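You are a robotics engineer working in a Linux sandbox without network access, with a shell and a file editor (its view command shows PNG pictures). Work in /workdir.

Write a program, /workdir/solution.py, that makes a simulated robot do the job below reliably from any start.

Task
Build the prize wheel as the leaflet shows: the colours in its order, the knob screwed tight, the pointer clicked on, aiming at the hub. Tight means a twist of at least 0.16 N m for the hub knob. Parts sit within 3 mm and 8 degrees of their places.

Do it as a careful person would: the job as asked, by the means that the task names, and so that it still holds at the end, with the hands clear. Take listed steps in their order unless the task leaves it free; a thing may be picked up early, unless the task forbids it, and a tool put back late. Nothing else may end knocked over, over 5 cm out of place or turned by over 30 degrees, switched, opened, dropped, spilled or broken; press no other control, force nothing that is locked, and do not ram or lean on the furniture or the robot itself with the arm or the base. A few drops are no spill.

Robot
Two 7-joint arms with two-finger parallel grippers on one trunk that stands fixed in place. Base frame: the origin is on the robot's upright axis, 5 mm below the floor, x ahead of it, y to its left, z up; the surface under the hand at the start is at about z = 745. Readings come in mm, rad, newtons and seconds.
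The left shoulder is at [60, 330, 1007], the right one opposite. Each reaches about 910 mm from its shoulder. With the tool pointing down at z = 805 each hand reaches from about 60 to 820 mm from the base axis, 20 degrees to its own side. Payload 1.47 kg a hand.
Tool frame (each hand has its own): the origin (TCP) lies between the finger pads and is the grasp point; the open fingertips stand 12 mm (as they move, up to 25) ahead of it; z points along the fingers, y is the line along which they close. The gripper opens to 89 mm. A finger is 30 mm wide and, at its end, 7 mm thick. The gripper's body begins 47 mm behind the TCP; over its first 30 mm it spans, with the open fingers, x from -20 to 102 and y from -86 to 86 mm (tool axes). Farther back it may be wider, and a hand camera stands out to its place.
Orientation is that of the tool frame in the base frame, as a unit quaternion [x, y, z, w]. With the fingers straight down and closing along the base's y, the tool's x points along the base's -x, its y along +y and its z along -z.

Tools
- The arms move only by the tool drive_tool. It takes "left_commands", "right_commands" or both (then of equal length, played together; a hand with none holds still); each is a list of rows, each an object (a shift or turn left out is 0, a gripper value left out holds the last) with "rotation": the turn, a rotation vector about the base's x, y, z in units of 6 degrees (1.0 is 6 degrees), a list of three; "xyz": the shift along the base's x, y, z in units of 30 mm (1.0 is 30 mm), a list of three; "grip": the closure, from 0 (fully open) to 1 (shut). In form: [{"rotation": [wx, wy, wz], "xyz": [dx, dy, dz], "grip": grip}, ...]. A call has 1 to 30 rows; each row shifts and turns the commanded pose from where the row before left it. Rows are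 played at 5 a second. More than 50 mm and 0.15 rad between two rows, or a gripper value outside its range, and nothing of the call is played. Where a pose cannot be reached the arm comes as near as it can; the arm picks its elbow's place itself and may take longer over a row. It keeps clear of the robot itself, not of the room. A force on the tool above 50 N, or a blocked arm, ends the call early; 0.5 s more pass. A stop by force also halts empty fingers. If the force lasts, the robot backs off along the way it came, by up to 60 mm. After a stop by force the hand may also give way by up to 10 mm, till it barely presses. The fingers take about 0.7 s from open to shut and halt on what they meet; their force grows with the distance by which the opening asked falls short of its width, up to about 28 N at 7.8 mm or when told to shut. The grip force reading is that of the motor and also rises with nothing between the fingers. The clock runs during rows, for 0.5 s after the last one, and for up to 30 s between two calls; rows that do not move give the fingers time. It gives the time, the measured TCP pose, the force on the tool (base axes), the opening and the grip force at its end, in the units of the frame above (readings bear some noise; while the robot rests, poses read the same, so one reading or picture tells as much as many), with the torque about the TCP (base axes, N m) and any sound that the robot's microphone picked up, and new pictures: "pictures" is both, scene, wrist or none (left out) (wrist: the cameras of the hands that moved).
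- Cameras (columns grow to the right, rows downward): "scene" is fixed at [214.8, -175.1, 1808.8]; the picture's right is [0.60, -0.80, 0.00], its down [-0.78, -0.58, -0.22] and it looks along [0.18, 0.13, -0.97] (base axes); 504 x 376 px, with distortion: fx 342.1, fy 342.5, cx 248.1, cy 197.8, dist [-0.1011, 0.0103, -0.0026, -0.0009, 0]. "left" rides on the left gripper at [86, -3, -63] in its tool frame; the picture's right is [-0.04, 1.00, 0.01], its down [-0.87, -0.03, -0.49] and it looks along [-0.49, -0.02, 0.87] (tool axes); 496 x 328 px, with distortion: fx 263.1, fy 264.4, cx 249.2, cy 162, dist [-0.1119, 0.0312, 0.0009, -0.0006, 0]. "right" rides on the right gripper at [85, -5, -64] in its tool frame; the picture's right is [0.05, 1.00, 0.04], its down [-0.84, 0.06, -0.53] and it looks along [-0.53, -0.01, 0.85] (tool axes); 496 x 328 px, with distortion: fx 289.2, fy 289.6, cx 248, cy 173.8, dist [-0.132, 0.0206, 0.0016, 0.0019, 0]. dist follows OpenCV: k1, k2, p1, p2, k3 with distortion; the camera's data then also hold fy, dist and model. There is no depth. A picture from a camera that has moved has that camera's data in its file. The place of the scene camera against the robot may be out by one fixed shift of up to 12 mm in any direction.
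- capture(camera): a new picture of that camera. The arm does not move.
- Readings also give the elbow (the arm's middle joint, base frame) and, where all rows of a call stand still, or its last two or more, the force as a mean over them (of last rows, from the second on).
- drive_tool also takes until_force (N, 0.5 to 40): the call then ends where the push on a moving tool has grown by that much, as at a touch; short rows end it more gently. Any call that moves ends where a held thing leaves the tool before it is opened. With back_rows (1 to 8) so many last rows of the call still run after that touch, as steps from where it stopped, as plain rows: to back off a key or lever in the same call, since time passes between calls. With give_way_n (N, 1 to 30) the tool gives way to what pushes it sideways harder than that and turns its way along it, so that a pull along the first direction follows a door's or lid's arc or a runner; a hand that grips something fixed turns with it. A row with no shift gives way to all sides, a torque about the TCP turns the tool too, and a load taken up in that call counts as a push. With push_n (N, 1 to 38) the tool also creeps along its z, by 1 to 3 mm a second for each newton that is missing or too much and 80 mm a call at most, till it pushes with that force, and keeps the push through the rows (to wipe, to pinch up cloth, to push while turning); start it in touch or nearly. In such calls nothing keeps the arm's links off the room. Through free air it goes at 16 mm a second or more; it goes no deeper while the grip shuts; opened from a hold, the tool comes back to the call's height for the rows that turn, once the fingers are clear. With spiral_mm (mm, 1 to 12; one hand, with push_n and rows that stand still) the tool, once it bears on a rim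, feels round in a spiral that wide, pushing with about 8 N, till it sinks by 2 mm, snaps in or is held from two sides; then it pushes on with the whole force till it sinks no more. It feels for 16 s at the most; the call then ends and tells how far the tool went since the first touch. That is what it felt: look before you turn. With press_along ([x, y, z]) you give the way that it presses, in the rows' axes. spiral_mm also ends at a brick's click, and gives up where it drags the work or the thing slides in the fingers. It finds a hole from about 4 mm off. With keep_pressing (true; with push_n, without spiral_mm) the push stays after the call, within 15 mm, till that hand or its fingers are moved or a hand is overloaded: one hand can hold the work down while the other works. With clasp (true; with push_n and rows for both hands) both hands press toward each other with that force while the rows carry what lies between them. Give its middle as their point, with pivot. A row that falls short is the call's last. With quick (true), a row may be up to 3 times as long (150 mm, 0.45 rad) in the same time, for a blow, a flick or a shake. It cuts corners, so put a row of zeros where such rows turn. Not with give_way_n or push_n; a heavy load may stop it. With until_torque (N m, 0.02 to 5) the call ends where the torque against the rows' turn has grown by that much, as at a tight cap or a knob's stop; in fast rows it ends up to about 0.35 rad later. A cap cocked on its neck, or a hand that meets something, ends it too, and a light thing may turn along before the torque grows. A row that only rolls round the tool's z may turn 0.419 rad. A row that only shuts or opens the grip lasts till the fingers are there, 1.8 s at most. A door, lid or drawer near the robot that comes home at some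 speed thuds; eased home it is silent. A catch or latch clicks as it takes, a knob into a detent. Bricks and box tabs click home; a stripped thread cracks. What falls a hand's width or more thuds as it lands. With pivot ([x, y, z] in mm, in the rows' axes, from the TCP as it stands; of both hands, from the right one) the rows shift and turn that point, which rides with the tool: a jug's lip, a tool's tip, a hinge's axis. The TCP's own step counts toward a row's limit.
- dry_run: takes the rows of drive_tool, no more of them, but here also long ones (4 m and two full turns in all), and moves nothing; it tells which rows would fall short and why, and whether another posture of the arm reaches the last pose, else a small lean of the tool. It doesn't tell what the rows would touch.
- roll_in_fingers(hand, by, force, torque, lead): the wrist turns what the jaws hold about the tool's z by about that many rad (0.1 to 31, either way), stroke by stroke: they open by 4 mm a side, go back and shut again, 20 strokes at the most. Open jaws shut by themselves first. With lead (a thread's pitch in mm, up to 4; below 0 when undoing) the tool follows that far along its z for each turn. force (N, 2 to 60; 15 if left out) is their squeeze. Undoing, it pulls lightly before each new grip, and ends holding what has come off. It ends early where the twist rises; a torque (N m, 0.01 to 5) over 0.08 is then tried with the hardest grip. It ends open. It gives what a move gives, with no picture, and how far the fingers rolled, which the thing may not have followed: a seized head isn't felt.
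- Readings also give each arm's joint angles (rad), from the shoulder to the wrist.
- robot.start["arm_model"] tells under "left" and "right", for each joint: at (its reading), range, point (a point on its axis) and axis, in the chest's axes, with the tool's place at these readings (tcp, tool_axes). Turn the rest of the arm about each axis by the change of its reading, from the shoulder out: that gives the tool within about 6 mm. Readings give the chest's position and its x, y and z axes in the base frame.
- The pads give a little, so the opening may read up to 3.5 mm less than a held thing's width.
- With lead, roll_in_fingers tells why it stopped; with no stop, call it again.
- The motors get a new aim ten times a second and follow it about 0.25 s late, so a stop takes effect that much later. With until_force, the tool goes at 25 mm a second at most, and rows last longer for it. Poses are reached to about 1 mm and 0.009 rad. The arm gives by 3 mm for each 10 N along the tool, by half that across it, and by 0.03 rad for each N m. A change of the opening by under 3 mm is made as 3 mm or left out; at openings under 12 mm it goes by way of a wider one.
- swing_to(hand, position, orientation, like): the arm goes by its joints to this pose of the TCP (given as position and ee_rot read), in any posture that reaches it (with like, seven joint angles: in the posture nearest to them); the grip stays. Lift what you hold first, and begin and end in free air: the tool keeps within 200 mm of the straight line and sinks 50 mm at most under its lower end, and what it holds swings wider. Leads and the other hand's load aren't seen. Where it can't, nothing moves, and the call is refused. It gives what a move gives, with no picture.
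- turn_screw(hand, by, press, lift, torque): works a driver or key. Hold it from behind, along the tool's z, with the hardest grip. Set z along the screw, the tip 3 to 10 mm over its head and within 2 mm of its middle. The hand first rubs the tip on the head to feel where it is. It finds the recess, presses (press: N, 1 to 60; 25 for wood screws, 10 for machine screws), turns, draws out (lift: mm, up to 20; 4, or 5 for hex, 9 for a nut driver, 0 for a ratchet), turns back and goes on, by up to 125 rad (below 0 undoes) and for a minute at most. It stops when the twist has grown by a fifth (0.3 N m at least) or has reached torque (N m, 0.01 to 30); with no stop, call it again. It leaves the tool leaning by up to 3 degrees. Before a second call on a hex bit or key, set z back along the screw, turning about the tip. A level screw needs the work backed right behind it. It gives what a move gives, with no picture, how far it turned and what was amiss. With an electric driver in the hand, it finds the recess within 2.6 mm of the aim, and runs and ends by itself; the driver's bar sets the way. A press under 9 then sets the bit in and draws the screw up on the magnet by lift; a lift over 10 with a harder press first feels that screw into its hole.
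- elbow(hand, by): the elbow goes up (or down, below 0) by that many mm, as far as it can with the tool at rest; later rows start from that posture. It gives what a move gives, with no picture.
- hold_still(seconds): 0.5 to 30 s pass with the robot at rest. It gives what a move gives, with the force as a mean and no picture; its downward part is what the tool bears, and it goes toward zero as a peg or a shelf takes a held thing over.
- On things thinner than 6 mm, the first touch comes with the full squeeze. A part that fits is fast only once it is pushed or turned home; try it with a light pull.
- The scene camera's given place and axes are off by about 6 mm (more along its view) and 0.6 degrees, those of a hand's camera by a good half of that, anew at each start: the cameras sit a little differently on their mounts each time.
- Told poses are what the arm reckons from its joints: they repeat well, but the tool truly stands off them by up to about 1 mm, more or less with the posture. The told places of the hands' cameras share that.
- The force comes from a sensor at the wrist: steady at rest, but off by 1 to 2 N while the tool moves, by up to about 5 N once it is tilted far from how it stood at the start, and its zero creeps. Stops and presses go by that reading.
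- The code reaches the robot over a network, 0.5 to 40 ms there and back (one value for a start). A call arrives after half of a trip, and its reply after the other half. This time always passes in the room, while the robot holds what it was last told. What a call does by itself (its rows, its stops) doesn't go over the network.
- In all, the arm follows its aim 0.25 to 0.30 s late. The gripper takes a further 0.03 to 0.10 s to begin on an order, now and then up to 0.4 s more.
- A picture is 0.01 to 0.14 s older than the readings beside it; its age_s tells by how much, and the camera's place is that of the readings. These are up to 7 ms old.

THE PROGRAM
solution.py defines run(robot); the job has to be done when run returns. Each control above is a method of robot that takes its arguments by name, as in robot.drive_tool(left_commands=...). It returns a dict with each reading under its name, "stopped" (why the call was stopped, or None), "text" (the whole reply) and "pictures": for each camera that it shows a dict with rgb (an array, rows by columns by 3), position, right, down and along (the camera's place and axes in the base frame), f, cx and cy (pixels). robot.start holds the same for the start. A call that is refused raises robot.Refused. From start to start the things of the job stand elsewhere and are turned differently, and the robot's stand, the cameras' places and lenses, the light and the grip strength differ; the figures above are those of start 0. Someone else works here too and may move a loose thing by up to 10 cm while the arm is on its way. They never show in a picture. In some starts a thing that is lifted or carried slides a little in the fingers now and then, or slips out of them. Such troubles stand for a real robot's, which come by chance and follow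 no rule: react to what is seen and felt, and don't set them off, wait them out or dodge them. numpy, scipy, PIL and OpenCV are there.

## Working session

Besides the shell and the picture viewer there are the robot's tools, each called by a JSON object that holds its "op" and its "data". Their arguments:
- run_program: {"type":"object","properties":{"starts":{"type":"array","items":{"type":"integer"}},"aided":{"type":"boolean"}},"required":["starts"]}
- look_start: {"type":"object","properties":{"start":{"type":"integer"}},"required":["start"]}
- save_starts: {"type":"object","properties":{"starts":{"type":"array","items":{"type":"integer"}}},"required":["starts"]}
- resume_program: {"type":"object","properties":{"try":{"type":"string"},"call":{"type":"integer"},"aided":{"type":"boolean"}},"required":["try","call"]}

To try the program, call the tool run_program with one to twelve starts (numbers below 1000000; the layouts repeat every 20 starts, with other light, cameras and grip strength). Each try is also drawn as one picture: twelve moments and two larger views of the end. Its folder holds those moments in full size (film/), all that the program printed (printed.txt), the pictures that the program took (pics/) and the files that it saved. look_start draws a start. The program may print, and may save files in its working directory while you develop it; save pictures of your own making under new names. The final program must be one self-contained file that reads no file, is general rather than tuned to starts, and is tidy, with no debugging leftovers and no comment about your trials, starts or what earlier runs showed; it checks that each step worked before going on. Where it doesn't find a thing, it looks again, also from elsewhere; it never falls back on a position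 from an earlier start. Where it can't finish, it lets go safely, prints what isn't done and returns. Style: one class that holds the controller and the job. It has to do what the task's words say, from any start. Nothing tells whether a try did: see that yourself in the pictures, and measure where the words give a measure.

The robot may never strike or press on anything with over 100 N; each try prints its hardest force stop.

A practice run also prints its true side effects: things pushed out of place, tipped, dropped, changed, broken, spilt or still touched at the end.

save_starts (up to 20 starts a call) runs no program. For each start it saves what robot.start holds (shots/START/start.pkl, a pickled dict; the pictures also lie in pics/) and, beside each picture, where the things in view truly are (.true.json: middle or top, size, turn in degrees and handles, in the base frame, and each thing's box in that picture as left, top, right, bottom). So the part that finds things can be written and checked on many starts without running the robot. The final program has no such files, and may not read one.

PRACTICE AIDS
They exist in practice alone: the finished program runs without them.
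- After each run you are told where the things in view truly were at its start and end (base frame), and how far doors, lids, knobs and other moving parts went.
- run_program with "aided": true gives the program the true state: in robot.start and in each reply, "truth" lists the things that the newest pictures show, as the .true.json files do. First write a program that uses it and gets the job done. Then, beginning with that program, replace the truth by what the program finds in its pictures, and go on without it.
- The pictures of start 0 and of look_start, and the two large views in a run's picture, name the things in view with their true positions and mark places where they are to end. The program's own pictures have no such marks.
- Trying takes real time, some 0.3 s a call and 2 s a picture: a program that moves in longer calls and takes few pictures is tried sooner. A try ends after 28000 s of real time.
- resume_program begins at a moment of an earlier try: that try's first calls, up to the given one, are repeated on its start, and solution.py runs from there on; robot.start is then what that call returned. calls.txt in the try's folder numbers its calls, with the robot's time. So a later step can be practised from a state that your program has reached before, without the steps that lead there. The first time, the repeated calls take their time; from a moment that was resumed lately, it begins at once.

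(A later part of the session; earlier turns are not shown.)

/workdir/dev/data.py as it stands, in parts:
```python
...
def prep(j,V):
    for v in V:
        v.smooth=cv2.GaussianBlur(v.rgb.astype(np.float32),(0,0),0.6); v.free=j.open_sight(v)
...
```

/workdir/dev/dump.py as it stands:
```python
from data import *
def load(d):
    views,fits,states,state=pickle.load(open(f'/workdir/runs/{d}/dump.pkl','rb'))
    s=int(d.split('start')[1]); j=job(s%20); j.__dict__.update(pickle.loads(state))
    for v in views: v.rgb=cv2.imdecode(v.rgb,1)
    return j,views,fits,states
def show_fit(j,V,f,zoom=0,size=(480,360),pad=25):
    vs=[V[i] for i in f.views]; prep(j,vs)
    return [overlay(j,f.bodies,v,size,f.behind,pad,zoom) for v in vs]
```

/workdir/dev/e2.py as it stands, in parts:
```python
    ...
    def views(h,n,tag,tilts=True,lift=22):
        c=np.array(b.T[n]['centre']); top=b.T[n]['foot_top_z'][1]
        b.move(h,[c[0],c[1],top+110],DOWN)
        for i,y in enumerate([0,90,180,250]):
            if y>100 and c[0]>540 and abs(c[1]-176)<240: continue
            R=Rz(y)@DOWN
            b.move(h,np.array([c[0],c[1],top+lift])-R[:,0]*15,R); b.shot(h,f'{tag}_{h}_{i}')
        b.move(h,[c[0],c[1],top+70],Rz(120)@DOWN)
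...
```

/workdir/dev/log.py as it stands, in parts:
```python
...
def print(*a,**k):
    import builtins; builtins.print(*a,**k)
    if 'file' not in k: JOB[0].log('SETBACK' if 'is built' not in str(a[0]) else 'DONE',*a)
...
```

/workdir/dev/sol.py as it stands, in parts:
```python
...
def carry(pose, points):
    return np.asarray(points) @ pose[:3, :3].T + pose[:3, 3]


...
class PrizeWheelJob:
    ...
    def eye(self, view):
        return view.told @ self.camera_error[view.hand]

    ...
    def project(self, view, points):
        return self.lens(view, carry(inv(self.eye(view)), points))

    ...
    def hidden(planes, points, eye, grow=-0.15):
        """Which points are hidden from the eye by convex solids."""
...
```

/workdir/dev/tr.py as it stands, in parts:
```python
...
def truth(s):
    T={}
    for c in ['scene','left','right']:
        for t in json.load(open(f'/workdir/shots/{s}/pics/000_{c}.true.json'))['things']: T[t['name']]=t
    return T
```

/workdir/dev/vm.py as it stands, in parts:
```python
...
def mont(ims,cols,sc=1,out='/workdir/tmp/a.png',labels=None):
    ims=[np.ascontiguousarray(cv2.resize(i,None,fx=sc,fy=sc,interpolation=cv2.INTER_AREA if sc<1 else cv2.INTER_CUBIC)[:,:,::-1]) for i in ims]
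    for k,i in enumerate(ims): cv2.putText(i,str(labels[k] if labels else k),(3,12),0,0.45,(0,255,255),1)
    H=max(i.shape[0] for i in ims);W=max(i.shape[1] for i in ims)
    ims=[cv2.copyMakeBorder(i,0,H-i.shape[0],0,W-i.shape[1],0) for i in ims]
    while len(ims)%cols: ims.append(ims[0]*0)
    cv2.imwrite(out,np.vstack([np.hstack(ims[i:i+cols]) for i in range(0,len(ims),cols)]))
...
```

```bash
cd /workdir && ./py - <<'EOF'
from dump import *
j,V,F,S=load('025_start65')
p=np.array([774,194,750.])
for v in V[40:43]:
    prep(j,[v]); px=j.project(v,p); e=j.eye(v)[:3,3]
    print(v.id,px.round(),carry(inv(j.leaflet.pose),e).round(),j.hidden(j.leaflet.planes,p[None],e))
ims=[v.rgb for v in V[40:43]]
j,V,F,S=load('025_start72'); print(V[37].truth['wheel disc']); ims+=[v.rgb for v in V[37:40]]
j,V,F,S=load('025_start67'); f=[f for f in F if f.tag=='loose'][-1]; ims+=show_fit(j,V,f,0,(496,328),90)
print(V[f.views[0]].truth['wheel pointer'])
mont(ims,3)
EOF
grep -A22 "DROP pointer" runs/025_start67/log.txt | grep -v "seat po\|force': 15" | cut -c1-200 | head -8;  grep -A12 "DROP disc" runs/025_start72/log.txt | cut -c1-150; grep -B3 "SETBACK the" runs/025_start6[149]/log.txt | cut -c15-220
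```

```text
40 [251. 146.] [ 33. 170. 189.] [ True]
41 [-99. -99.] [-106.  309.  200.] [False]
42 [-99. -99.] [-25. 375. 159.] [False]
{'name': 'wheel disc', 'centre': [459.0, 87.0, 813.0], 'size': [184.0, 184.0, 32.0], 'yaw': 63.0, 'tilt': 40, 'foot_top_z': [726.0, 900.0]}
{'name': 'wheel pointer', 'centre': [677.0, 54.0, 765.0], 'size': [17.0, 37.0, 17.0], 'yaw': 91.0, 'tilt': 89, 'foot_top_z': [751.0, 778.0]}
[279 578] SET DOWN DROP pointer 15 16 [678.7, -11.1, 882.2]
[279 578] SETBACK dropped pointer
[283 586] FIND WHEEL left
[288 590]     drive_tool left {'until_force': 8} [668.9, -19.3, 873.2] F [0.4, 0.3, -0.4] M -0.02 w 88.8 []
[291 595]     drive_tool left {'until_force': 8} [672.6, 29.4, 833.4] F [0.2, -0.2, -0.6] M 0.0 w 88.8 []
[292 597] loose pointer f31 0.86 tilt 90 [ 0.6  0.  -0.1 -4.5  1. ]
[292 597] take pointer lean 8 yaw 267 w 16.6
[294 604]     drive_tool left {'until_force': 8} [677.8, 56.0, 821.5] F [0.1, 0.1, 1.5] M -0.02 w 30.8 ['stopped in row 6 (left hand): FORCE th']
[131 219] SET DOWN DROP disc 17 20 [481.9, 30.5, 878.8]
[131 219] SETBACK dropped disc
[133 220]     drive_tool right {'until_force': 15} [389.9, -440.0, 1083.0] F [0.0, -0.7, 0.0] M 0.0 w 88.8 []
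[135 224]     drive_tool left {'until_force': 15} [482.0, 30.1, 949.8] F [0.2, -0.3, -0.1] M 0.01 w 12.0 []
[135 228] FIND WHEEL left
[139 233]     elbow left {'hand': 'left', 'by': 200} [390.3, 440.1, 1012.7] F [0.3, -0.5, 0.1] M 0.01 w 88.8 ['left hand out of reach, approached as f
[139 235] UNWIND left [2.885, -0.684, -2.019, 1.503, -0.623, 1.347, 1.138] [-0.166, -0.445, -0.131, 2.334, -0.061, 1.25, -1.66]
[141 239] seat disc f11 d [-3.5 -0.6 -0.1  0.  -0.  -1.7] | stand 0.64 n347 [ 1.6 -0.5  0.1 -2.4  0. ]
[141 239] seat disc f12 d [-0.3 -0.  -0.1  0.  -0.  -0.2] | stand 0.66 n347 [ 1.4 -0.5 -0.  -2.6  0. ]
[153 260]     drive_tool left {'until_force': 8} [453.5, 101.0, 863.6] F [0.4, 0.0, 0.1] M -0.01 w 88.8 []
[154 261] scan left 0
[166 280] scan left 1
[178 295] scan left 2
61/log.txt-[287 614] loose pointer f31 0.85 tilt 0 [-0.2 -0.2  0.2 -0.2  0. ]
61/log.txt-[287 614] take pointer lean 0 yaw 180 w 18.2
61/log.txt-[289 618]     drive_tool left {'until_force': 8} [471.3, 94.1, 835.1] F [0.8, 1.6, 1.1] M 0.02 w 31.5 ['stopped in row 1 (left hand): FORCE th']
61/log.txt:[289 620] SETBACK the left hand was held up (stopped in row 1 (left hand): the force on the tool changed by as much as was asked; the commanded pose now lies on the row's line, as far along as th

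64/log.txt-[150 239] take disc lean 0 yaw 229 w 30.1
64/log.txt-[152 242]     drive_tool left {'until_force': 8} [447.4, 285.3, 820.7] F [-0.2, 0.3, 0.3] M -0.01 w 44.0 []
64/log.txt-[157 249]     drive_tool left {'until_force': 4} [448.3, 285.3, 793.0] F [-0.3, 0.3, 0.6] M -0.01 w 44.0 []
64/log.txt:[158 252] SETBACK the fingers shut to 0.0 mm, which is not the disc

64/log.txt-[285 589] loose pointer f32 0.88 tilt 0 [ 0.3 -0.2  0.2  0.4  0. ]
64/log.txt-[285 589] take pointer lean 0 yaw 111 w 16.8
64/log.txt-[287 595]     drive_tool left {'until_force': 8} [633.7, 159.7, 809.1] F [-0.6, 0.0, 2.7] M 0.02 w 31.2 []
64/log.txt:[294 605] SETBACK the left hand did not arrive (out of reach)

64/log.txt-[307 627] loose pointer f35 0.80 tilt 0 [0.4 0.  0.1 0.5 0. ]
64/log.txt-[307 627] take pointer lean 0 yaw 111 w 16.8
64/log.txt-[309 634]     drive_tool left {'until_force': 8} [633.7, 159.9, 809.3] F [-0.2, -0.1, 2.3] M 0.02 w 30.8 []
64/log.txt:[310 638] SETBACK the left hand did not arrive (out of reach)

69/log.txt-[203 343]     drive_tool left {'until_force': 8} [547.4, 117.8, 831.9] F [-0.1, 0.8, -0.2] M 0.04 w 44.8 []
69/log.txt-[207 348]     drive_tool left {'until_force': 4} [547.3, 117.6, 826.8] F [0.3, 1.2, -0.1] M 0.01 w 44.8 ['stopped in row 3 (left hand): FORCE th']
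69/log.txt-[209 350]     drive_tool left {'until_force': 4} [547.3, 117.5, 825.7] F [0.7, 0.8, 0.1] M 0.03 w 36.8 ['stopped in row 3 (left hand): FORCE th']
69/log.txt:[209 352] SETBACK the fingers met something beside the knob

69/log.txt-[297 641]     drive_tool left {'until_force': 8} [637.1, 105.1, 875.6] F [0.9, -0.9, -0.8] M 0.06 w 18.8 []
69/log.txt-[298 642] held pointer f35 d [-0.1 -0.  -0.1  0.  -0.4  0. ] | pointer 0.80 n45 [-0.5 -0.8 -0.2 -0.5  0.7] | stand 0.83 n119 [-0.1 -1.3 -0.5  0.5  0. ] | disc 0.88 n77 [ 0.2  0.2 -0.6  0.5  0.2]
69/log.txt-[301 645] held pointer f36 d [ 0.2  0.1 -0.1  0.  -0.4 -0.3] | pointer 0.83 n47 [-0.7 -0.8 -0.1  0.4  0.4] | stand 0.81 n80 [-0.2 -1.1 -0.4  0.2  0. ] | disc 0.82 n35 [ 0.4 -0.  -0.6  0.5  0.2]
69/log.txt:[301 645] SETBACK the wheel is not where it was
```

View /workdir/tmp/a.png

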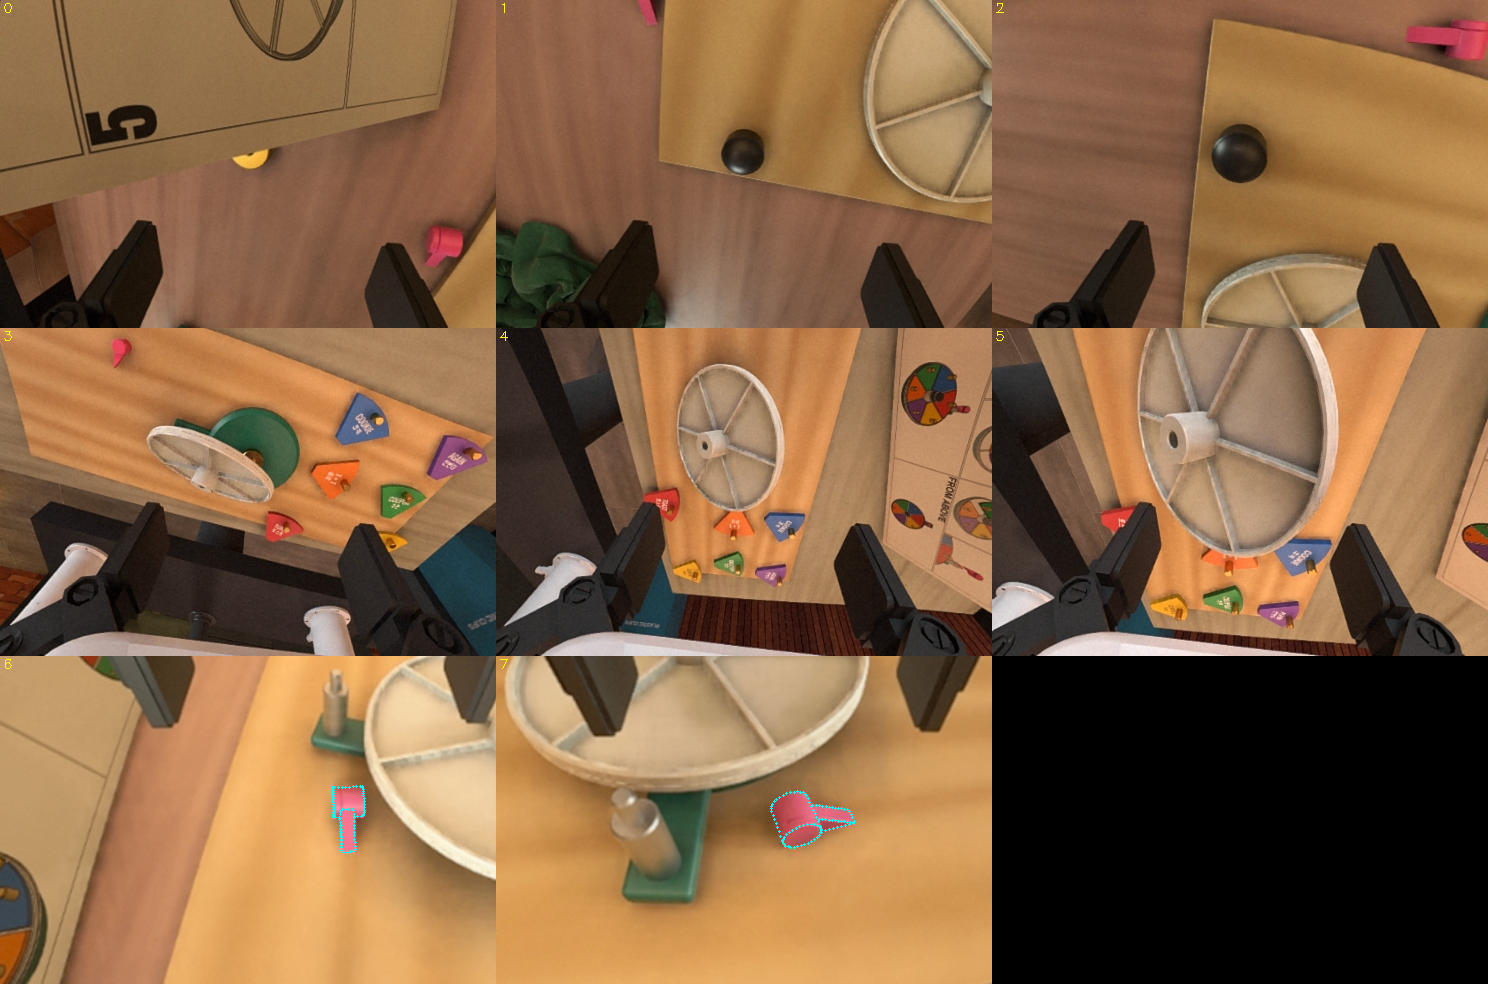

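```bash
cd /workdir && wc -l src/*.py && cat src/00_head.py src/10_move.py
```

```text
  264 src/00_head.py
  151 src/10_move.py
   69 src/20_sight.py
  127 src/30_fit.py
   75 src/40_spot.py
  235 src/50_look.py
  514 src/60_wheel.py
    3 src/99_run.py
 1438 total
"""Builds the prize wheel in the leaflet's order: ring, disc, knob, six wedges, pointer.

Parts are found in the hand cameras' pictures and located by fitting their edges. Lengths are in
mm, angles in rad, and poses are 4 x 4 matrices in the base frame.
"""
from contextlib import suppress
from itertools import product
from types import SimpleNamespace as Record

import cv2
import numpy as np
from numpy import radians
from numpy.linalg import inv, norm
from scipy.optimize import linear_sum_assignment
from scipy.spatial import ConvexHull
from scipy.spatial.transform import Rotation

SIDE = {"left": 1, "right": -1}
OTHER = {"left": "right", "right": "left"}
UP = np.array([0.0, 0.0, 1.0])
FULL_OPENING = 89.0
MAP_PITCH = 1.5
CAMERA_SLACK, ARM_SLACK, EDGE_SLACK = (3.0, 3.0, 5.0, 0.005, 0.005, 0.005), 0.2, 1.0
WRIST_BACK, WRIST_ASIDE, WRIST_REACH, WRIST_TRAVEL = 247.0, 76.0, 648.0, 500.0
PARK_POSTURE, JOINT_END = [0.3, -0.52, -0.5, 2.3, -0.25, 1.31, -1.48], 2.85


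def frame(at=(0, 0, 0), turn=(0, 0, 0)):
    pose = np.eye(4)
    pose[:3, :3] = Rotation.from_rotvec(turn).as_matrix()
    pose[:3, 3] = at
    return pose


def spin(angle):
    return frame(turn=(0, 0, angle))


def raised(pose, height):
    return frame(height * UP) @ pose


def carry(pose, points):
    return np.asarray(points) @ pose[:3, :3].T + pose[:3, 3]


def steps_of(pose):
    """The shift and the rotation vector of a pose."""
    return np.r_[pose[:3, 3], Rotation.from_matrix(pose[:3, :3]).as_rotvec()]


def steps_between(pose, other):
    return np.r_[(other - pose)[:3, 3], steps_of(other @ inv(pose))[3:]]


def nudged(pose, shift=(0, 0, 0), turn=(0, 0, 0)):
    """A pose shifted, and turned about its own origin, along the outer axes."""
    return frame(pose[:3, 3] + shift, turn) @ frame(-pose[:3, 3]) @ pose


def arc(pose, pivot, angle):
    """Poses on the way as a pose turns about the upright axis through another's origin."""
    return [frame(pivot[:3, 3], turn * UP) @ frame(-pivot[:3, 3]) @ pose for turn in np.linspace(0, angle, 7)[1:]]


def wrap(angle, period=2 * np.pi):
    return (angle + period / 2) % period - period / 2


def all_round(count):
    return np.arange(count) * 2 * np.pi / count


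def bearing(vector):
    return np.arctan2(vector[1], vector[0])


def unit(vector):
    return vector / max(norm(vector), 1e-9)


def tipping(axis):
    """The shortest rotation vector that takes the vertical to an axis."""
    return unit(np.cross(UP, axis)) * np.arccos(np.clip(axis[2], -1, 1))


def tilt_of(pose):
    return np.arccos(np.clip(pose[2, 2], -1, 1))


def quarter_turns(pose):
    """0 for a part that stands upright, 1 for one on its side, 2 for one on its head."""
    return round(tilt_of(pose) / radians(95))


def nearest_rest(name, pose):
    """The way of lying into which a part settles from a pose."""
    return min(RESTS.get(name, ROLLS[:1]), key=lambda rest: tilt_of(rest @ inv(pose)))


def yaw_of(pose):
    return bearing(Rotation.from_rotvec(-tipping(pose[:3, 2])).apply(pose[:3, 0].copy()))


def lathe(profile, at=(0, 0), sides=32):
    """Corners of a turned solid whose profile is a list of (radius, height)."""
    return np.array([[at[0] + r * np.cos(a), at[1] + r * np.sin(a), z] for r, z in profile for a in all_round(sides)])


def prism(outline, low, high):
    return np.array([[x, y, z] for x, y in outline for z in (low, high)], float)


def block(xs, ys, zs):
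    return np.array(list(product(xs, ys, zs)), float)


def lattice(ranges, gap):
    return block(*(np.linspace(low, high, 2 + int((high - low) / gap)) for low, high in ranges))


def fingertip(opening):
    """How far the fingertips stand ahead of the TCP; they swing on a 55 mm link."""
    return np.sqrt(55.0 ** 2 - (opening / 2 - 9.0) ** 2) - 30.0


def sample(image, pixels):
    pixels = pixels.astype(np.float32)
    return cv2.remap(image, pixels[..., 0], pixels[..., 1], cv2.INTER_LINEAR, borderMode=cv2.BORDER_REPLICATE)


def tint_of(rgb, light=1.0):
    level = np.log(np.asarray(rgb, np.float32) + 8)
    return np.stack([level[..., 0] - level[..., 1], level[..., 1] - level[..., 2], level.max(-1) - np.log(light + 8)], -1)


def kind_of(name):
    return "wedge" if name in COLOURS else name


def hand_for(name):
    return "right" if name in COLOURS else "left"


def peaks(score, floor, width):
    """Rows and columns of the local maxima above a floor."""
    score = score.astype(np.float32)
    return np.argwhere((score > floor) & (score == cv2.dilate(score, np.ones((width, width), np.uint8))))


def pocket(index, size=1.0):
    """A wedge's pose in the disc's frame; the pockets count clockwise."""
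    return spin(-index * np.pi / 3) @ frame(size * np.array([0, PEG_OUT, POCKET_FLOOR]))


def make_grip(hold, depth, width, lean=0.0, spare=3.0):
    """A grip down the z of a frame, with the fingertips some depth past its origin; they may stop short by spare."""
    pose = hold @ FINGERS_DOWN @ frame((depth - fingertip(width)) * UP)
    return Record(pose=pose, middle=hold[:3, 3], width=width, lean=lean, spare=spare)


def make_body(kind, pose, slack, held=False):
    """A part to be fitted; slack is how far it may shift and turn. A held part's pose is in the tool frame."""
    return Record(kind=kind, pose=pose, guess=pose, slack=np.array(slack, float), held=held, score=0.0, seen=0)


def place_of(body, view):
    return view.tool @ body.pose if body.held else body.pose


FINGERS_DOWN = frame(turn=(0, np.pi, 0))
HAND_BODY = np.concatenate([lattice(ranges, 40) for ranges in (
    ((-22, 22), (-58, 58), (-80, -47)), ((20, 112), (-45, 45), (-125, -47)), ((-50, 50), (-55, 55), (-250, -80)))])

# The kit at its nominal size. Each part's origin is at its foot, on the axis by which it is gripped.
# The stand's post and a wedge's rim lie along +y, the pointer's tip along -y.
BASE_TOP, RING_HEIGHT, KNOB_SEAT = 17.2, 11.9, 61.0
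POCKET_FLOOR, PEG_OUT, POST_OUT, POINTER_SEAT = 4.5, 72.0, 109.6, 44.6
THREAD_PITCH, KNOB_TORQUE, PRESS_LIMIT = 1.25, 0.21, 42.0
SEAT_TOLERANCE, TURN_TOLERANCE, ATTEMPTS = 3.0, radians(6), 6
WEDGE_OUTLINE = ([(82.6 * np.sin(a), 82.6 * np.cos(a) - 70.9) for a in np.linspace(-0.501, 0.501, 13)]
                 + [(7.9, -53.5), (-7.9, -53.5)])
WEDGE_FACE = lattice(((-12, 12), (-40, -8), (9, 9)), 4)
KIT = {
    "stand": dict(
        solids=[lathe([(70.0, 0.7), (70.3, 11.3), (64.5, 17.4)], sides=96),
                block((-13.3, 13.3), (60, 122.4), (3.0, 10.0)),
                lathe([(4.8, 17.4), (4.8, 60.4)], sides=16),
                lathe([(3.9, 60.4), (3.9, 71.0), (2.9, 72.6)], sides=16),
                lathe([(7.8, 10.8), (7.8, 43.9)], (0, POST_OUT), 24),
                lathe([(3.6, 43.9), (3.6, 55.3), (2.7, 56.2)], (0, POST_OUT), 16)], gap=3.0),
    "disc": dict(
        solids=[lathe([(88.8, 1.9), (88.8, 9.8)], sides=96), lathe([(15.7, POCKET_FLOOR), (15.4, 31.0)])]
        + [carry(spin(k * np.pi / 3), block((15, 84.5), (-1.4, 1.4), (POCKET_FLOOR, 10.6))) for k in range(6)],
        rims=[lathe([(5.2, 31.0)], sides=16), lathe([(84.8, 9.8)], sides=96)], gap=4.0),
    "ring": dict(solids=[lathe([(16.2, -0.5), (16.0, 11.0)])], rims=[lathe([(5.8, 11.0)], sides=16)]),
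    "knob": dict(solids=[lathe([(14.6, 0.2), (14.6, 13.6), (13.9, 15.6), (12.1, 17.8), (8.0, 20.5), (3.0, 21.9)])],
                 rims=[lathe([(4.3, -0.1)], sides=16)]),
    "pointer": dict(solids=[lathe([(8.6, -0.2), (8.6, 16.8)]), prism([(-6.5, -6), (6.5, -6), (0, -29.0)], 5.7, 13.2)],
                    rims=[lathe([(3.9, -0.2)], sides=16)]),
    "wedge": dict(solids=[prism(WEDGE_OUTLINE, 0.5, 9.1), lathe([(5.7, 9.1), (5.7, 25.9), (4.8, 26.9)], sides=16)]),
}
PERIOD = {"disc": np.pi / 3, "ring": 1e-6, "knob": 1e-6}
# The middle of a part's plain face as its place along y and its radius, and the height of that middle.
CORE_HEIGHT = 8.5
CORE = {"stand": (0, 45), "disc": (0, 65), "ring": (0, 13), "knob": (0, 8), "pointer": (-2, 4), "wedge": (-17, 20)}

# A part's width where it is gripped, the lowest that the fingertips may come, and the top of that hold.
HOLD = {"ring": (32.7, 1.8, 11.0), "disc": (31.0, 13.5, 30.0), "knob": (29.0, 4.5, 14.5),
        "pointer": (17.3, 3.0, 16.8), "wedge": (11.7, 11.3, 25.9)}
# The cost above which a grip serves only to fetch a part to a better place.
CRAMPED = 30.0
# How far above its place a part first meets the wheel.
ENTRY = {"ring": 55.5, "disc": 43.5, "knob": 11.5, "pointer": 12.0, "wedge": 9.0}
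POINTER_LENGTH, POINTER_MIDDLE = 37.6, (0, -10.2, 9.0)
# The ways in which the small parts can lie: upright, on their side, or on their head.
ROLLS = [frame(turn=(0, turn, 0)) for turn in all_round(4)]
RESTS = {"ring": ROLLS[:2], "knob": ROLLS[:3], "pointer": [frame(turn=(0.307 * abs(roll[0, 2]), 0, 0)) @ roll for roll in ROLLS]}
FLIP = raised(ROLLS[2], 2 * CORE_HEIGHT)
LOOKS_ALIKE = {"knob": [FLIP], "pointer": [FLIP], "disc": [spin(radians(20)), spin(radians(40))]}

# The logarithms of red over green, green over blue and brightness over the picture's, with their spreads.
TINTS = {
    "red": ((1.0, 0.35, 0.1), (0.10, 0.20, 0.18)), "orange": ((0.67, 0.85, 0.2), (0.09, 0.28, 0.18)),
    "yellow": ((0.36, 1.25, 0.15), (0.08, 0.30, 0.18)), "green": ((-0.38, 0.68, -0.3), (0.11, 0.12, 0.18)),
    "blue": ((-0.18, -0.26, -0.35), (0.12, 0.12, 0.18)), "purple": ((0.52, -0.31, -0.25), (0.10, 0.12, 0.18)),
    "stand": ((-0.34, 0.28, -0.6), (0.12, 0.12, 0.2)), "disc": ((0.18, 0.2, 0.12), (0.08, 0.09, 0.18)),
    "ring": ((0.28, 0.75, 0.1), (0.13, 0.22, 0.4)), "knob": ((0.2, 0.19, -1.05), (0.10, 0.12, 0.22)),
    "pointer": ((0.95, -0.17, 0.15), (0.15, 0.12, 0.25)),
}
COLOURS = list(TINTS)[:6]

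# The leaflet leans back on an easel, whose origin is at the middle of its front foot.
EASEL = [(x, y, z) for y in (-212, 212) for x, z in ((0, 0), (153, 265), (195, 0))]
LEAFLET_GAP = 12.0
SHEET = frame(turn=(0, radians(-60), 0)) @ spin(-np.pi / 2)


class PrizeWheelJob:
    """The robot's controller, its sight and the job."""

    def __init__(self, robot):
        self.robot = robot
        self.now = robot.start
        self.shoulder = {hand: np.add(self.now["chest position"], (60, 330 * side, 0)) for hand, side in SIDE.items()}
        self.aim = {hand: self.tool(hand) for hand in SIDE}
        self.shapes = {kind: self.make_shape(**build) for kind, build in KIT.items()}
        self.camera_error = {hand: np.eye(4) for hand in SIDE}
        self.mounts = {hand: [] for hand in SIDE}
        self.size, self.size_slack = 1.04, 0.05
        self.board = 752.0
        self.leaflet = None
        self.order = []
        self.tints = {name: np.array(middle) for name, (middle, _) in TINTS.items()}
        self.leads = {}
        self.poses = {}
        self.held = {}
        self.vacated = {kind: [] for kind in KIT}
        self.ledge = np.zeros(3)
        self.blocked = []
        self.unloaded = np.zeros(3)
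        self.clicked = False
        self.built = ["stand"]

    # ------------------------------------------------------------------ moving

    def tool(self, hand):
        return frame(self.now[hand + "_position"], Rotation.from_quat(self.now[hand + "_ee_rot"]).as_rotvec())

    def opening(self, hand):
        return self.now[hand + "_grip_width"]

    def wrist_room(self, hand, pose):
        """The reach that is left at a tool pose, and how far the last joint then is from its ends."""
        out = pose[:3, 3] - WRIST_BACK * pose[:3, 2] - self.shoulder[hand]
        x, y, along = out @ pose[:3, :3]
        return WRIST_REACH - np.hypot(np.hypot(x, y) - WRIST_ASIDE, along), abs(np.arctan2(y, -x))

    def in_reach(self, hand, pose):
        reach, turn = self.wrist_room(hand, pose)
        return 6 < reach < WRIST_TRAVEL and turn > radians(18) and tilt_of(pose @ FINGERS_DOWN) < radians(58)

    def strain(self, hand, pose):
        """How awkward a tool pose is for the arm."""
        reach, turn = self.wrist_room(hand, pose)
        return (tilt_of(pose @ FINGERS_DOWN) ** 2 + max(0, 0.8 - turn) + max(0, 20 - reach) / 40
                + max(0, reach + 90 - WRIST_TRAVEL) / 150)

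    def coordinates(self, hand, pose=None):
        """Position, lean and yaw of a tool pose or of the present aim, wound the way the last joint allows."""
        pose, last_joint = (self.aim[hand], self.now[hand + "_joint angles"][6]) if pose is None else (pose, 0.0)
        upright = pose @ FINGERS_DOWN
        lean, yaw = tipping(upright[:3, 2]), yaw_of(upright)
        x, y, _ = (pose[:3, 3] - self.shoulder[hand]) @ upright[:3, :3]
        heading = bearing(pose[:3, 3] - self.shoulder[hand])
        middle = heading + wrap(yaw + np.arctan2(y, x) - heading) + SIDE[hand] * (np.pi + last_joint)
        return np.r_[pose[:3, 3], lean, middle + wrap(yaw - middle)]

    def path(self, hand, goals, step):
        """Tool poses in even steps from the present aim through the goals."""
        poses, here = [self.aim[hand]], self.coordinates(hand)
        for goal in goals:
            there = self.coordinates(hand, goal)
            way = there - here
            count = int(max(norm(way[:3]) / step, (norm(way[3:6]) + abs(way[6])) / 0.145) + 0.9999)
            for here in np.linspace(here, there, count + 1)[1:]:
                poses.append(frame(here[:3], here[3:6]) @ spin(here[6]) @ FINGERS_DOWN)
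        return poses

    def play(self, hand, rows, **options):
        """Plays rows on one hand; false where the robot stopped them."""
        for first in range(0, len(rows), 30):
            self.now = self.robot.drive_tool(**{hand + "_commands": rows[first:first + 30]}, **options)
            self.clicked |= "heard: snap" in self.now["text"]
            if self.now["stopped"]:
                return False
        return True

    def move(self, hand, *goals, step=45.0, opening=None, **options):
        """Moves the tool through the goals in straight lines; true where it arrived."""
        poses = self.path(hand, goals, step)
        steps = map(steps_between, poses, poses[1:] + poses[-1:])
        rows = [{"xyz": (step[:3] / 30).tolist(), "rotation": (step[3:] / radians(6)).tolist()} for step in steps]
        if opening is not None:
            rows[0]["grip"] = float(np.clip(1 - opening / FULL_OPENING, 0, 1))
        played = self.play(hand, rows, **options)
        miss = steps_of(inv(goals[-1]) @ self.tool(hand))
        arrived = played and norm(miss[:3]) < 3 and norm(miss[3:]) < radians(1.5)
        self.aim[hand] = goals[-1] @ frame(0.4 * miss[:3], 0.4 * miss[3:]) if arrived else self.tool(hand)
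        return arrived

    def shift(self, hand, step):
        """Shifts the aim, whether or not the tool can follow."""
        played = self.play(hand, [{"xyz": (step / 30).tolist()}])
        self.aim[hand] = frame(step) @ self.aim[hand] if played else self.tool(hand)

    def settle(self, hand, goal, within=0.45):
        """Nudges the tool until its fingertips read to be at a goal in free air, and notes the force there."""
        for _ in range(7):
            miss = inv(goal) @ self.tool(hand)
            if norm(carry(miss, (0, 0, 22))[:2]) < within and abs(miss[2, 3]) < 1.5 and norm(steps_of(miss)[3:]) < 0.009:
                break
            self.reach(hand, goal, step=15.0)
        self.unloaded = self.now[hand + "_force"]

    def reach(self, hand, *goals, **options):
        if not self.move(hand, *goals, **options):
            raise RuntimeError(f"the {hand} hand did not arrive ({self.now['stopped'] or 'out of reach'})")

    def set_opening(self, hand, opening):
        self.play(hand, [{"grip": float(np.clip(1 - opening / FULL_OPENING, 0, 1))}])

    def hand_points(self, pose, opening):
        fingers = [lattice(ranges, 14) for ranges in self.finger_blocks(opening, 0)]
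        return carry(pose, np.concatenate(fingers + [HAND_BODY]))

    @staticmethod
    def gap_to(planes, points):
        return min((points @ solid[:, :3].T + solid[:, 3]).max(1).min(initial=99) for solid in planes)

    def clear_of_leaflet(self, points):
        return self.leaflet is None or self.gap_to(self.leaflet.planes, points) > LEAFLET_GAP

    def gap_to_parts(self, points, but=None):
        gaps = [99.0]
        for name, pose in self.poses.items():
            shape, local = self.shapes[kind_of(name)], carry(inv(pose), points) / self.size
            local = local[((local > shape.corners.min(0) - 15) & (local < shape.corners.max(0) + 15)).all(1)]
            if name != but and len(local):
                gaps.append(self.gap_to(shape.planes, local))
        return min(gaps)

    def route(self, hand, goal, hang=30.0):
        """Way points up, over the parts and past the leaflet to above a goal; hang sticks out below the TCP."""
        tops = [self.corners_of(name, pose)[:, 2].max() for name, pose in self.poses.items()]
        here, level = self.aim[hand], max([self.board + 84 * self.size, *tops]) + 12 + hang
        way = steps_between(here, goal)
        if norm(way[:2]) < 25 and norm(way[3:]) < 0.2 and goal[2, 3] < level:
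            return [here]
        start, end = (raised(pose, max(0, level - pose[2, 3])) for pose in (here, goal))
        outline = self.hand_points(np.eye(4), self.opening(hand))
        detours = [[frame((-back, 0, 0)) @ pose for pose in (start, end) if back] for back in (0, 50, 100, 160, 240)]
        detour = min(detours, key=lambda poses: sum(not self.clear_of_leaflet(carry(pose, outline))
                                                    for pose in self.path(hand, [start, *poses, end], 40)))
        return [start, *detour, end]

    def travel(self, hand, goal, hang=30.0, **options):
        """Takes a hand as near to a goal as it gets, feeling its way down, while the other one keeps away."""
        self.park(OTHER[hand])
        arrived = self.move(hand, *self.route(hand, goal, hang), **options)
        wound_up = np.abs(self.now[hand + "_joint angles"][:5:2]).max() > JOINT_END
        if not self.now["stopped"] and (wound_up or not arrived):
            self.unwind(hand)
            self.move(hand, *self.route(hand, goal, hang))
        if not self.now["stopped"] and norm((goal - self.aim[hand])[:3, 3]) > 3:
            self.move(hand, goal, step=15, until_force=8)
        if self.now["stopped"]:
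            raise RuntimeError(f"the {hand} hand was held up ({self.now['stopped']})")

    def park(self, hand):
        side = SIDE[hand]
        home = frame((390, 440 * side, self.board + 270)) @ spin(side * radians(100)) @ FINGERS_DOWN
        if norm((home - self.tool(hand))[:3, 3]) > 20:
            self.move(hand, *self.route(hand, home))

    def unwind(self, hand):
        """Parks an arm with its elbow up, from where its joints have most room."""
        self.park(hand)
        self.now = self.robot.elbow(hand=hand, by=200)
        if np.abs(np.subtract(self.now[hand + "_joint angles"], PARK_POSTURE)).max() > 1.5:
            with suppress(self.robot.Refused):
                self.now = self.robot.swing_to(hand=hand, position=self.now[hand + "_position"],
                                               orientation=self.now[hand + "_ee_rot"], like=PARK_POSTURE)
        self.aim[hand] = self.tool(hand)
```

```bash
cd /workdir && cat src/20_sight.py src/30_fit.py
```

```text
    # ------------------------------------------------------------------ cameras

    def capture(self, hand):
        return self.make_view(hand, self.robot.capture(camera=hand)["pictures"][hand])

    def make_view(self, hand, picture):
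        axes = Rotation.from_matrix(np.array([picture["right"], picture["down"], picture["along"]]).T)
        told = frame(picture["position"], axes.as_rotvec())
        self.mounts[hand].append(steps_of(inv(self.tool(hand)) @ told))
        view = Record(hand=hand, told=told, tool=self.tool(hand), opening=self.opening(hand),
                      focal=np.array([picture["f"], picture.get("fy", picture["f"])]),
                      centre=np.array([picture["cx"], picture["cy"]]),
                      distortion=np.array(picture.get("dist", np.zeros(5)), float), rgb=picture["rgb"],
                      smooth=cv2.GaussianBlur(picture["rgb"].astype(np.float32), (0, 0), 0.6))
        view.free = self.open_sight(view)
        return view

    def mount(self, hand):
        """The hand camera's pose in the tool frame."""
        mean = np.mean(self.mounts[hand], axis=0)
        return frame(mean[:3], mean[3:]) @ self.camera_error[hand]

    def eye(self, view):
        return view.told @ self.camera_error[view.hand]

    @staticmethod
    def lens(view, points):
        """Pixels of points that are given in the camera's frame."""
        depth = np.maximum(points[..., 2], 1.0)
        x, y = points[..., 0] / depth, points[..., 1] / depth
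        k1, k2, p1, p2, k3 = view.distortion
        r = x * x + y * y
        gain = 1 + r * (k1 + r * (k2 + r * k3))
        bent = np.stack([x * gain + 2 * p1 * x * y + p2 * (r + 2 * x * x),
                         y * gain + p1 * (r + 2 * y * y) + 2 * p2 * x * y], -1)
        return np.where((r < 2.4)[..., None], bent * view.focal + view.centre, -99.0)

    def project(self, view, points):
        return self.lens(view, carry(inv(self.eye(view)), points))

    @staticmethod
    def in_frame(view, pixels, border=3):
        return ((pixels > border) & (pixels < np.array(view.rgb.shape[1::-1]) - 1 - border)).all(-1)

    @staticmethod
    def finger_blocks(opening, margin):
        """Each finger's thin end, its thicker root and its links as ranges of the tool's x, y and z."""
        tip, inner = fingertip(opening), opening / 2
        parts = [(9.0, 7.0, tip - 8, tip), (15.0, 7.0, tip - 22, tip - 6), (15.0, 15.0, tip - 48, tip - 20),
                 (17.0, 41.0, tip - 80, tip - 46)]
        return [((-wide - margin, wide + margin), sorted((side * (inner - margin), side * (inner + thick + margin))),
                 (back - margin, front + margin)) for side in (1, -1) for wide, thick, back, front in parts]

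    def open_sight(self, view, margin=2.0):
        """A mask of the pixels that the hand's own fingers leave free."""
        mask = np.ones(view.rgb.shape[:2], np.uint8)
        for ranges in self.finger_blocks(view.opening, margin):
            pixels = self.project(view, carry(view.tool, block(*ranges)))
            pixels = pixels[(pixels != -99).all(1)]
            if len(pixels) > 2:
                cv2.fillConvexPoly(mask, cv2.convexHull(np.round(pixels).astype(np.int32)), 0)
        return mask

    def flatten(self, view, plane, xs, ys):
        """The picture as it falls on a grid in a plane's x and y, and where it is valid."""
        pixels = self.project(view, carry(plane, np.stack([*np.meshgrid(xs, ys), np.zeros((len(ys), len(xs)))], -1)))
        valid = self.in_frame(view, pixels, 1) & (sample(self.open_sight(view, 5.0), pixels) > 0)
        return sample(view.rgb.astype(np.float32), pixels), valid

    # ------------------------------------------------------------------ fitting edges

    @staticmethod
    def make_shape(solids, rims=(), gap=2.0):
        """Points along a part's edges with the faces that meet there, and its solids' planes."""
        rows, planes = [], []

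        def add_edge(start, end, face, other_face, sharp):
            count = max(1, round(norm(end - start) / gap))
            for share in (np.arange(count) + 0.5) / count:
                rows.append(np.r_[start + share * (end - start), (end - start) / count, face, other_face, sharp])

        for corners in solids:
            hull = ConvexHull(corners)
            planes.append(np.unique(hull.equations.round(6), axis=0))
            for facet, neighbours in enumerate(hull.neighbors):
                for corner, neighbour in enumerate(neighbours):
                    face, other_face = hull.equations[[facet, neighbour], :3]
                    if neighbour > facet and face @ other_face < 1 - 1e-6:
                        ends = corners[np.delete(hull.simplices[facet], corner)]
                        add_edge(*ends, face, other_face, face @ other_face < 0.85)
        for rim in rims:
            for start, end in zip(rim, np.roll(rim, -1, 0)):
                add_edge(start, end, *[np.sign(start[2]) * UP] * 2, True)
        rows, corners = np.array(rows), np.concatenate(solids)
        return Record(at=rows[:, :3], along=rows[:, 3:6], face=rows[:, 6:9], other_face=rows[:, 9:12],
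                      sharp=rows[:, 12] > 0, planes=planes, corners=corners, radius=norm(corners[:, :2], axis=1).max())

    @staticmethod
    def hidden(planes, points, eye, grow=-0.15):
        """Which points are hidden from the eye by convex solids."""
        covered = np.zeros(len(points), bool)
        for solid in planes:
            here = points @ solid[:, :3].T + solid[:, 3] - grow
            change = here - (solid[:, :3] @ eye + solid[:, 3] - grow)
            share = here / np.where(abs(change) < 1e-9, 1e-9, change)
            entry = np.where(change >= 0, share, 0).max(1, initial=0)
            covered |= entry < np.where(change < 0, share, 1).min(1, initial=1)
        return covered

    def visible_edges(self, body, view, others):
        """The indices of a body's edge points that a view shows."""
        shape, pose, eye = self.shapes[body.kind], place_of(body, view), self.eye(view)[:3, 3]
        toward = carry(inv(pose), eye) / self.size - shape.at
        front, other_front = (shape.face * toward).sum(1) > 0, (shape.other_face * toward).sum(1) > 0
        index = np.flatnonzero((front ^ other_front) | (front & shape.sharp))
        pixels = self.project(view, carry(pose, self.size * shape.at[index]))
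        index = index[self.in_frame(view, pixels) & (sample(view.free, pixels[None])[0] > 0)]
        for other in others:
            back = inv(place_of(other, view))
            points = carry(back @ pose, self.size * shape.at[index]) / self.size
            index = index[~self.hidden(self.shapes[other.kind].planes, points, carry(back, eye) / self.size)]
        return index

    def measure_edges(self, body, view, index, reach):
        """Seeks the picture's edge across each edge point, up to reach pixels away.

        For a wedge, edges that border on its own colour go first: the pocket's lie close beside them.
        """
        shape, seen = self.shapes[body.kind], inv(self.eye(view)) @ place_of(body, view)
        points = carry(seen, self.size * shape.at[index])
        pixels = self.lens(view, points)
        slopes = np.stack([(self.lens(view, points + 0.01 * axis) - pixels) / 0.01 for axis in np.eye(3)], -1)
        along = np.einsum("nij,nj->ni", slopes, shape.along[index] @ seen[:3, :3].T)
        length = norm(along, axis=1) + 1e-9
        along /= length[:, None]
        across = along[:, ::-1] * (1, -1)
        steps = np.arange(-reach - 2, reach + 2.1, 0.5)
        line = pixels[:, None] + steps[:, None] * across[:, None]
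        profile = sum(sample(view.smooth, line + shift * along[:, None]) for shift in (-1.5, 0, 1.5)) / 3
        slope = norm(profile[:, 4:-2] - profile[:, 2:-4], axis=2)
        before, middle, after, steps = slope[:, :-2], slope[:, 1:-1], slope[:, 2:], steps[4:-4]
        appeal = ((middle >= before) & (middle > after)) * np.sqrt(middle) * np.exp(-(steps / reach) ** 2)
        if body.kind == "wedge":
            face = sample(view.smooth, self.lens(view, carry(seen, self.size * WEDGE_FACE))[None])[0]
            gap = norm((tint_of(profile) - tint_of(np.median(face, axis=0))) / (0.2, 0.2, 0.4), axis=2)
            appeal *= 0.1 + np.exp(-0.5 * np.minimum(gap[:, :-8], gap[:, 8:]) ** 2)
        best = np.arange(len(index)), appeal.argmax(1)
        before, middle, after = before[best], middle[best], after[best]
        strength = np.clip((middle - 2.5) / 5, 0, 1) * (appeal[best] > 0)
        offset = steps[best[1]] + 0.25 * (before - after) / np.minimum(before - 2 * middle + after, -1e-6)
        return Record(points=points, pull=np.einsum("ni,nij->nj", across, slopes), strength=strength,
                      offset=np.where(strength > 0, offset, 0), share=np.minimum(length / 3, 1))

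    def fit(self, bodies, views, reach=8.0, behind=(), calibrate=False):
        """Moves the bodies until their edges lie on those of the pictures, and rates each from 0 to 1.

        The unknowns are the camera's error, the kit's size, each view's shift and each body's pose.
        """
        hand, size, first = views[0].hand, self.size, 7 + 3 * len(views)
        slack = np.r_[np.r_[CAMERA_SLACK, self.size_slack] * (1 if calibrate else 1e-5),
                      [ARM_SLACK] * 3 * len(views), np.concatenate([body.slack for body in bodies])]
        shown = {}
        for turn, reach in enumerate(np.r_[np.geomspace(reach, 2, 3 + int(4 * np.log2(reach / 2))), 2]):
            off_guess = np.r_[steps_of(self.camera_error[hand]) * calibrate, self.size - size, np.zeros(3 * len(views)),
                              np.concatenate([steps_between(body.guess, body.pose) for body in bodies])]
            normal, pull = np.diag(slack ** -2), -off_guess / slack ** 2
            for b, body in enumerate(bodies):
                matched = body.seen = 0
                for v, view in enumerate(views):
                    if turn % 3 == 0:
                        shown[b, v] = self.visible_edges(body, view, [*bodies, *behind])
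                    if len(shown[b, v]) < 4:
                        continue
                    edges = self.measure_edges(body, view, shown[b, v], reach)
                    axes = (inv(view.tool if body.held else np.eye(4)) @ self.eye(view))[:3, :3]
                    arms = self.shapes[body.kind].at[shown[b, v]] @ body.pose[:3, :3].T
                    push = edges.pull @ axes.T
                    rows = np.zeros((len(arms), len(slack)))
                    rows[:, :7] = np.c_[-edges.pull, np.cross(edges.pull, edges.points), (push * arms).sum(1)]
                    rows[:, 7 + 3 * v:10 + 3 * v] = push * (not body.held)
                    rows[:, first + 6 * b:first + 6 * b + 6] = np.c_[push, self.size * np.cross(arms, push)]
                    weight = edges.share * edges.strength / (1 + (edges.offset / (0.35 * reach)) ** 2)
                    weight *= min(1, 150 / edges.share.sum()) / EDGE_SLACK ** 2
                    normal += rows.T @ (rows * weight[:, None])
                    pull += rows.T @ (weight * edges.offset)
                    matched += edges.share @ (edges.strength * np.exp(-0.5 * edges.offset ** 2))
                    body.seen += edges.share.sum()
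                body.score = matched / (body.seen + 3)
            change = np.linalg.solve(normal, pull)
            if calibrate:
                self.camera_error[hand] = self.camera_error[hand] @ frame(change[:3], change[3:6])
                self.size += change[6]
            for body, step in zip(bodies, change[first:].reshape(-1, 6)):
                body.pose = nudged(body.pose, step[:3], step[3:])
        return bodies[0]
```

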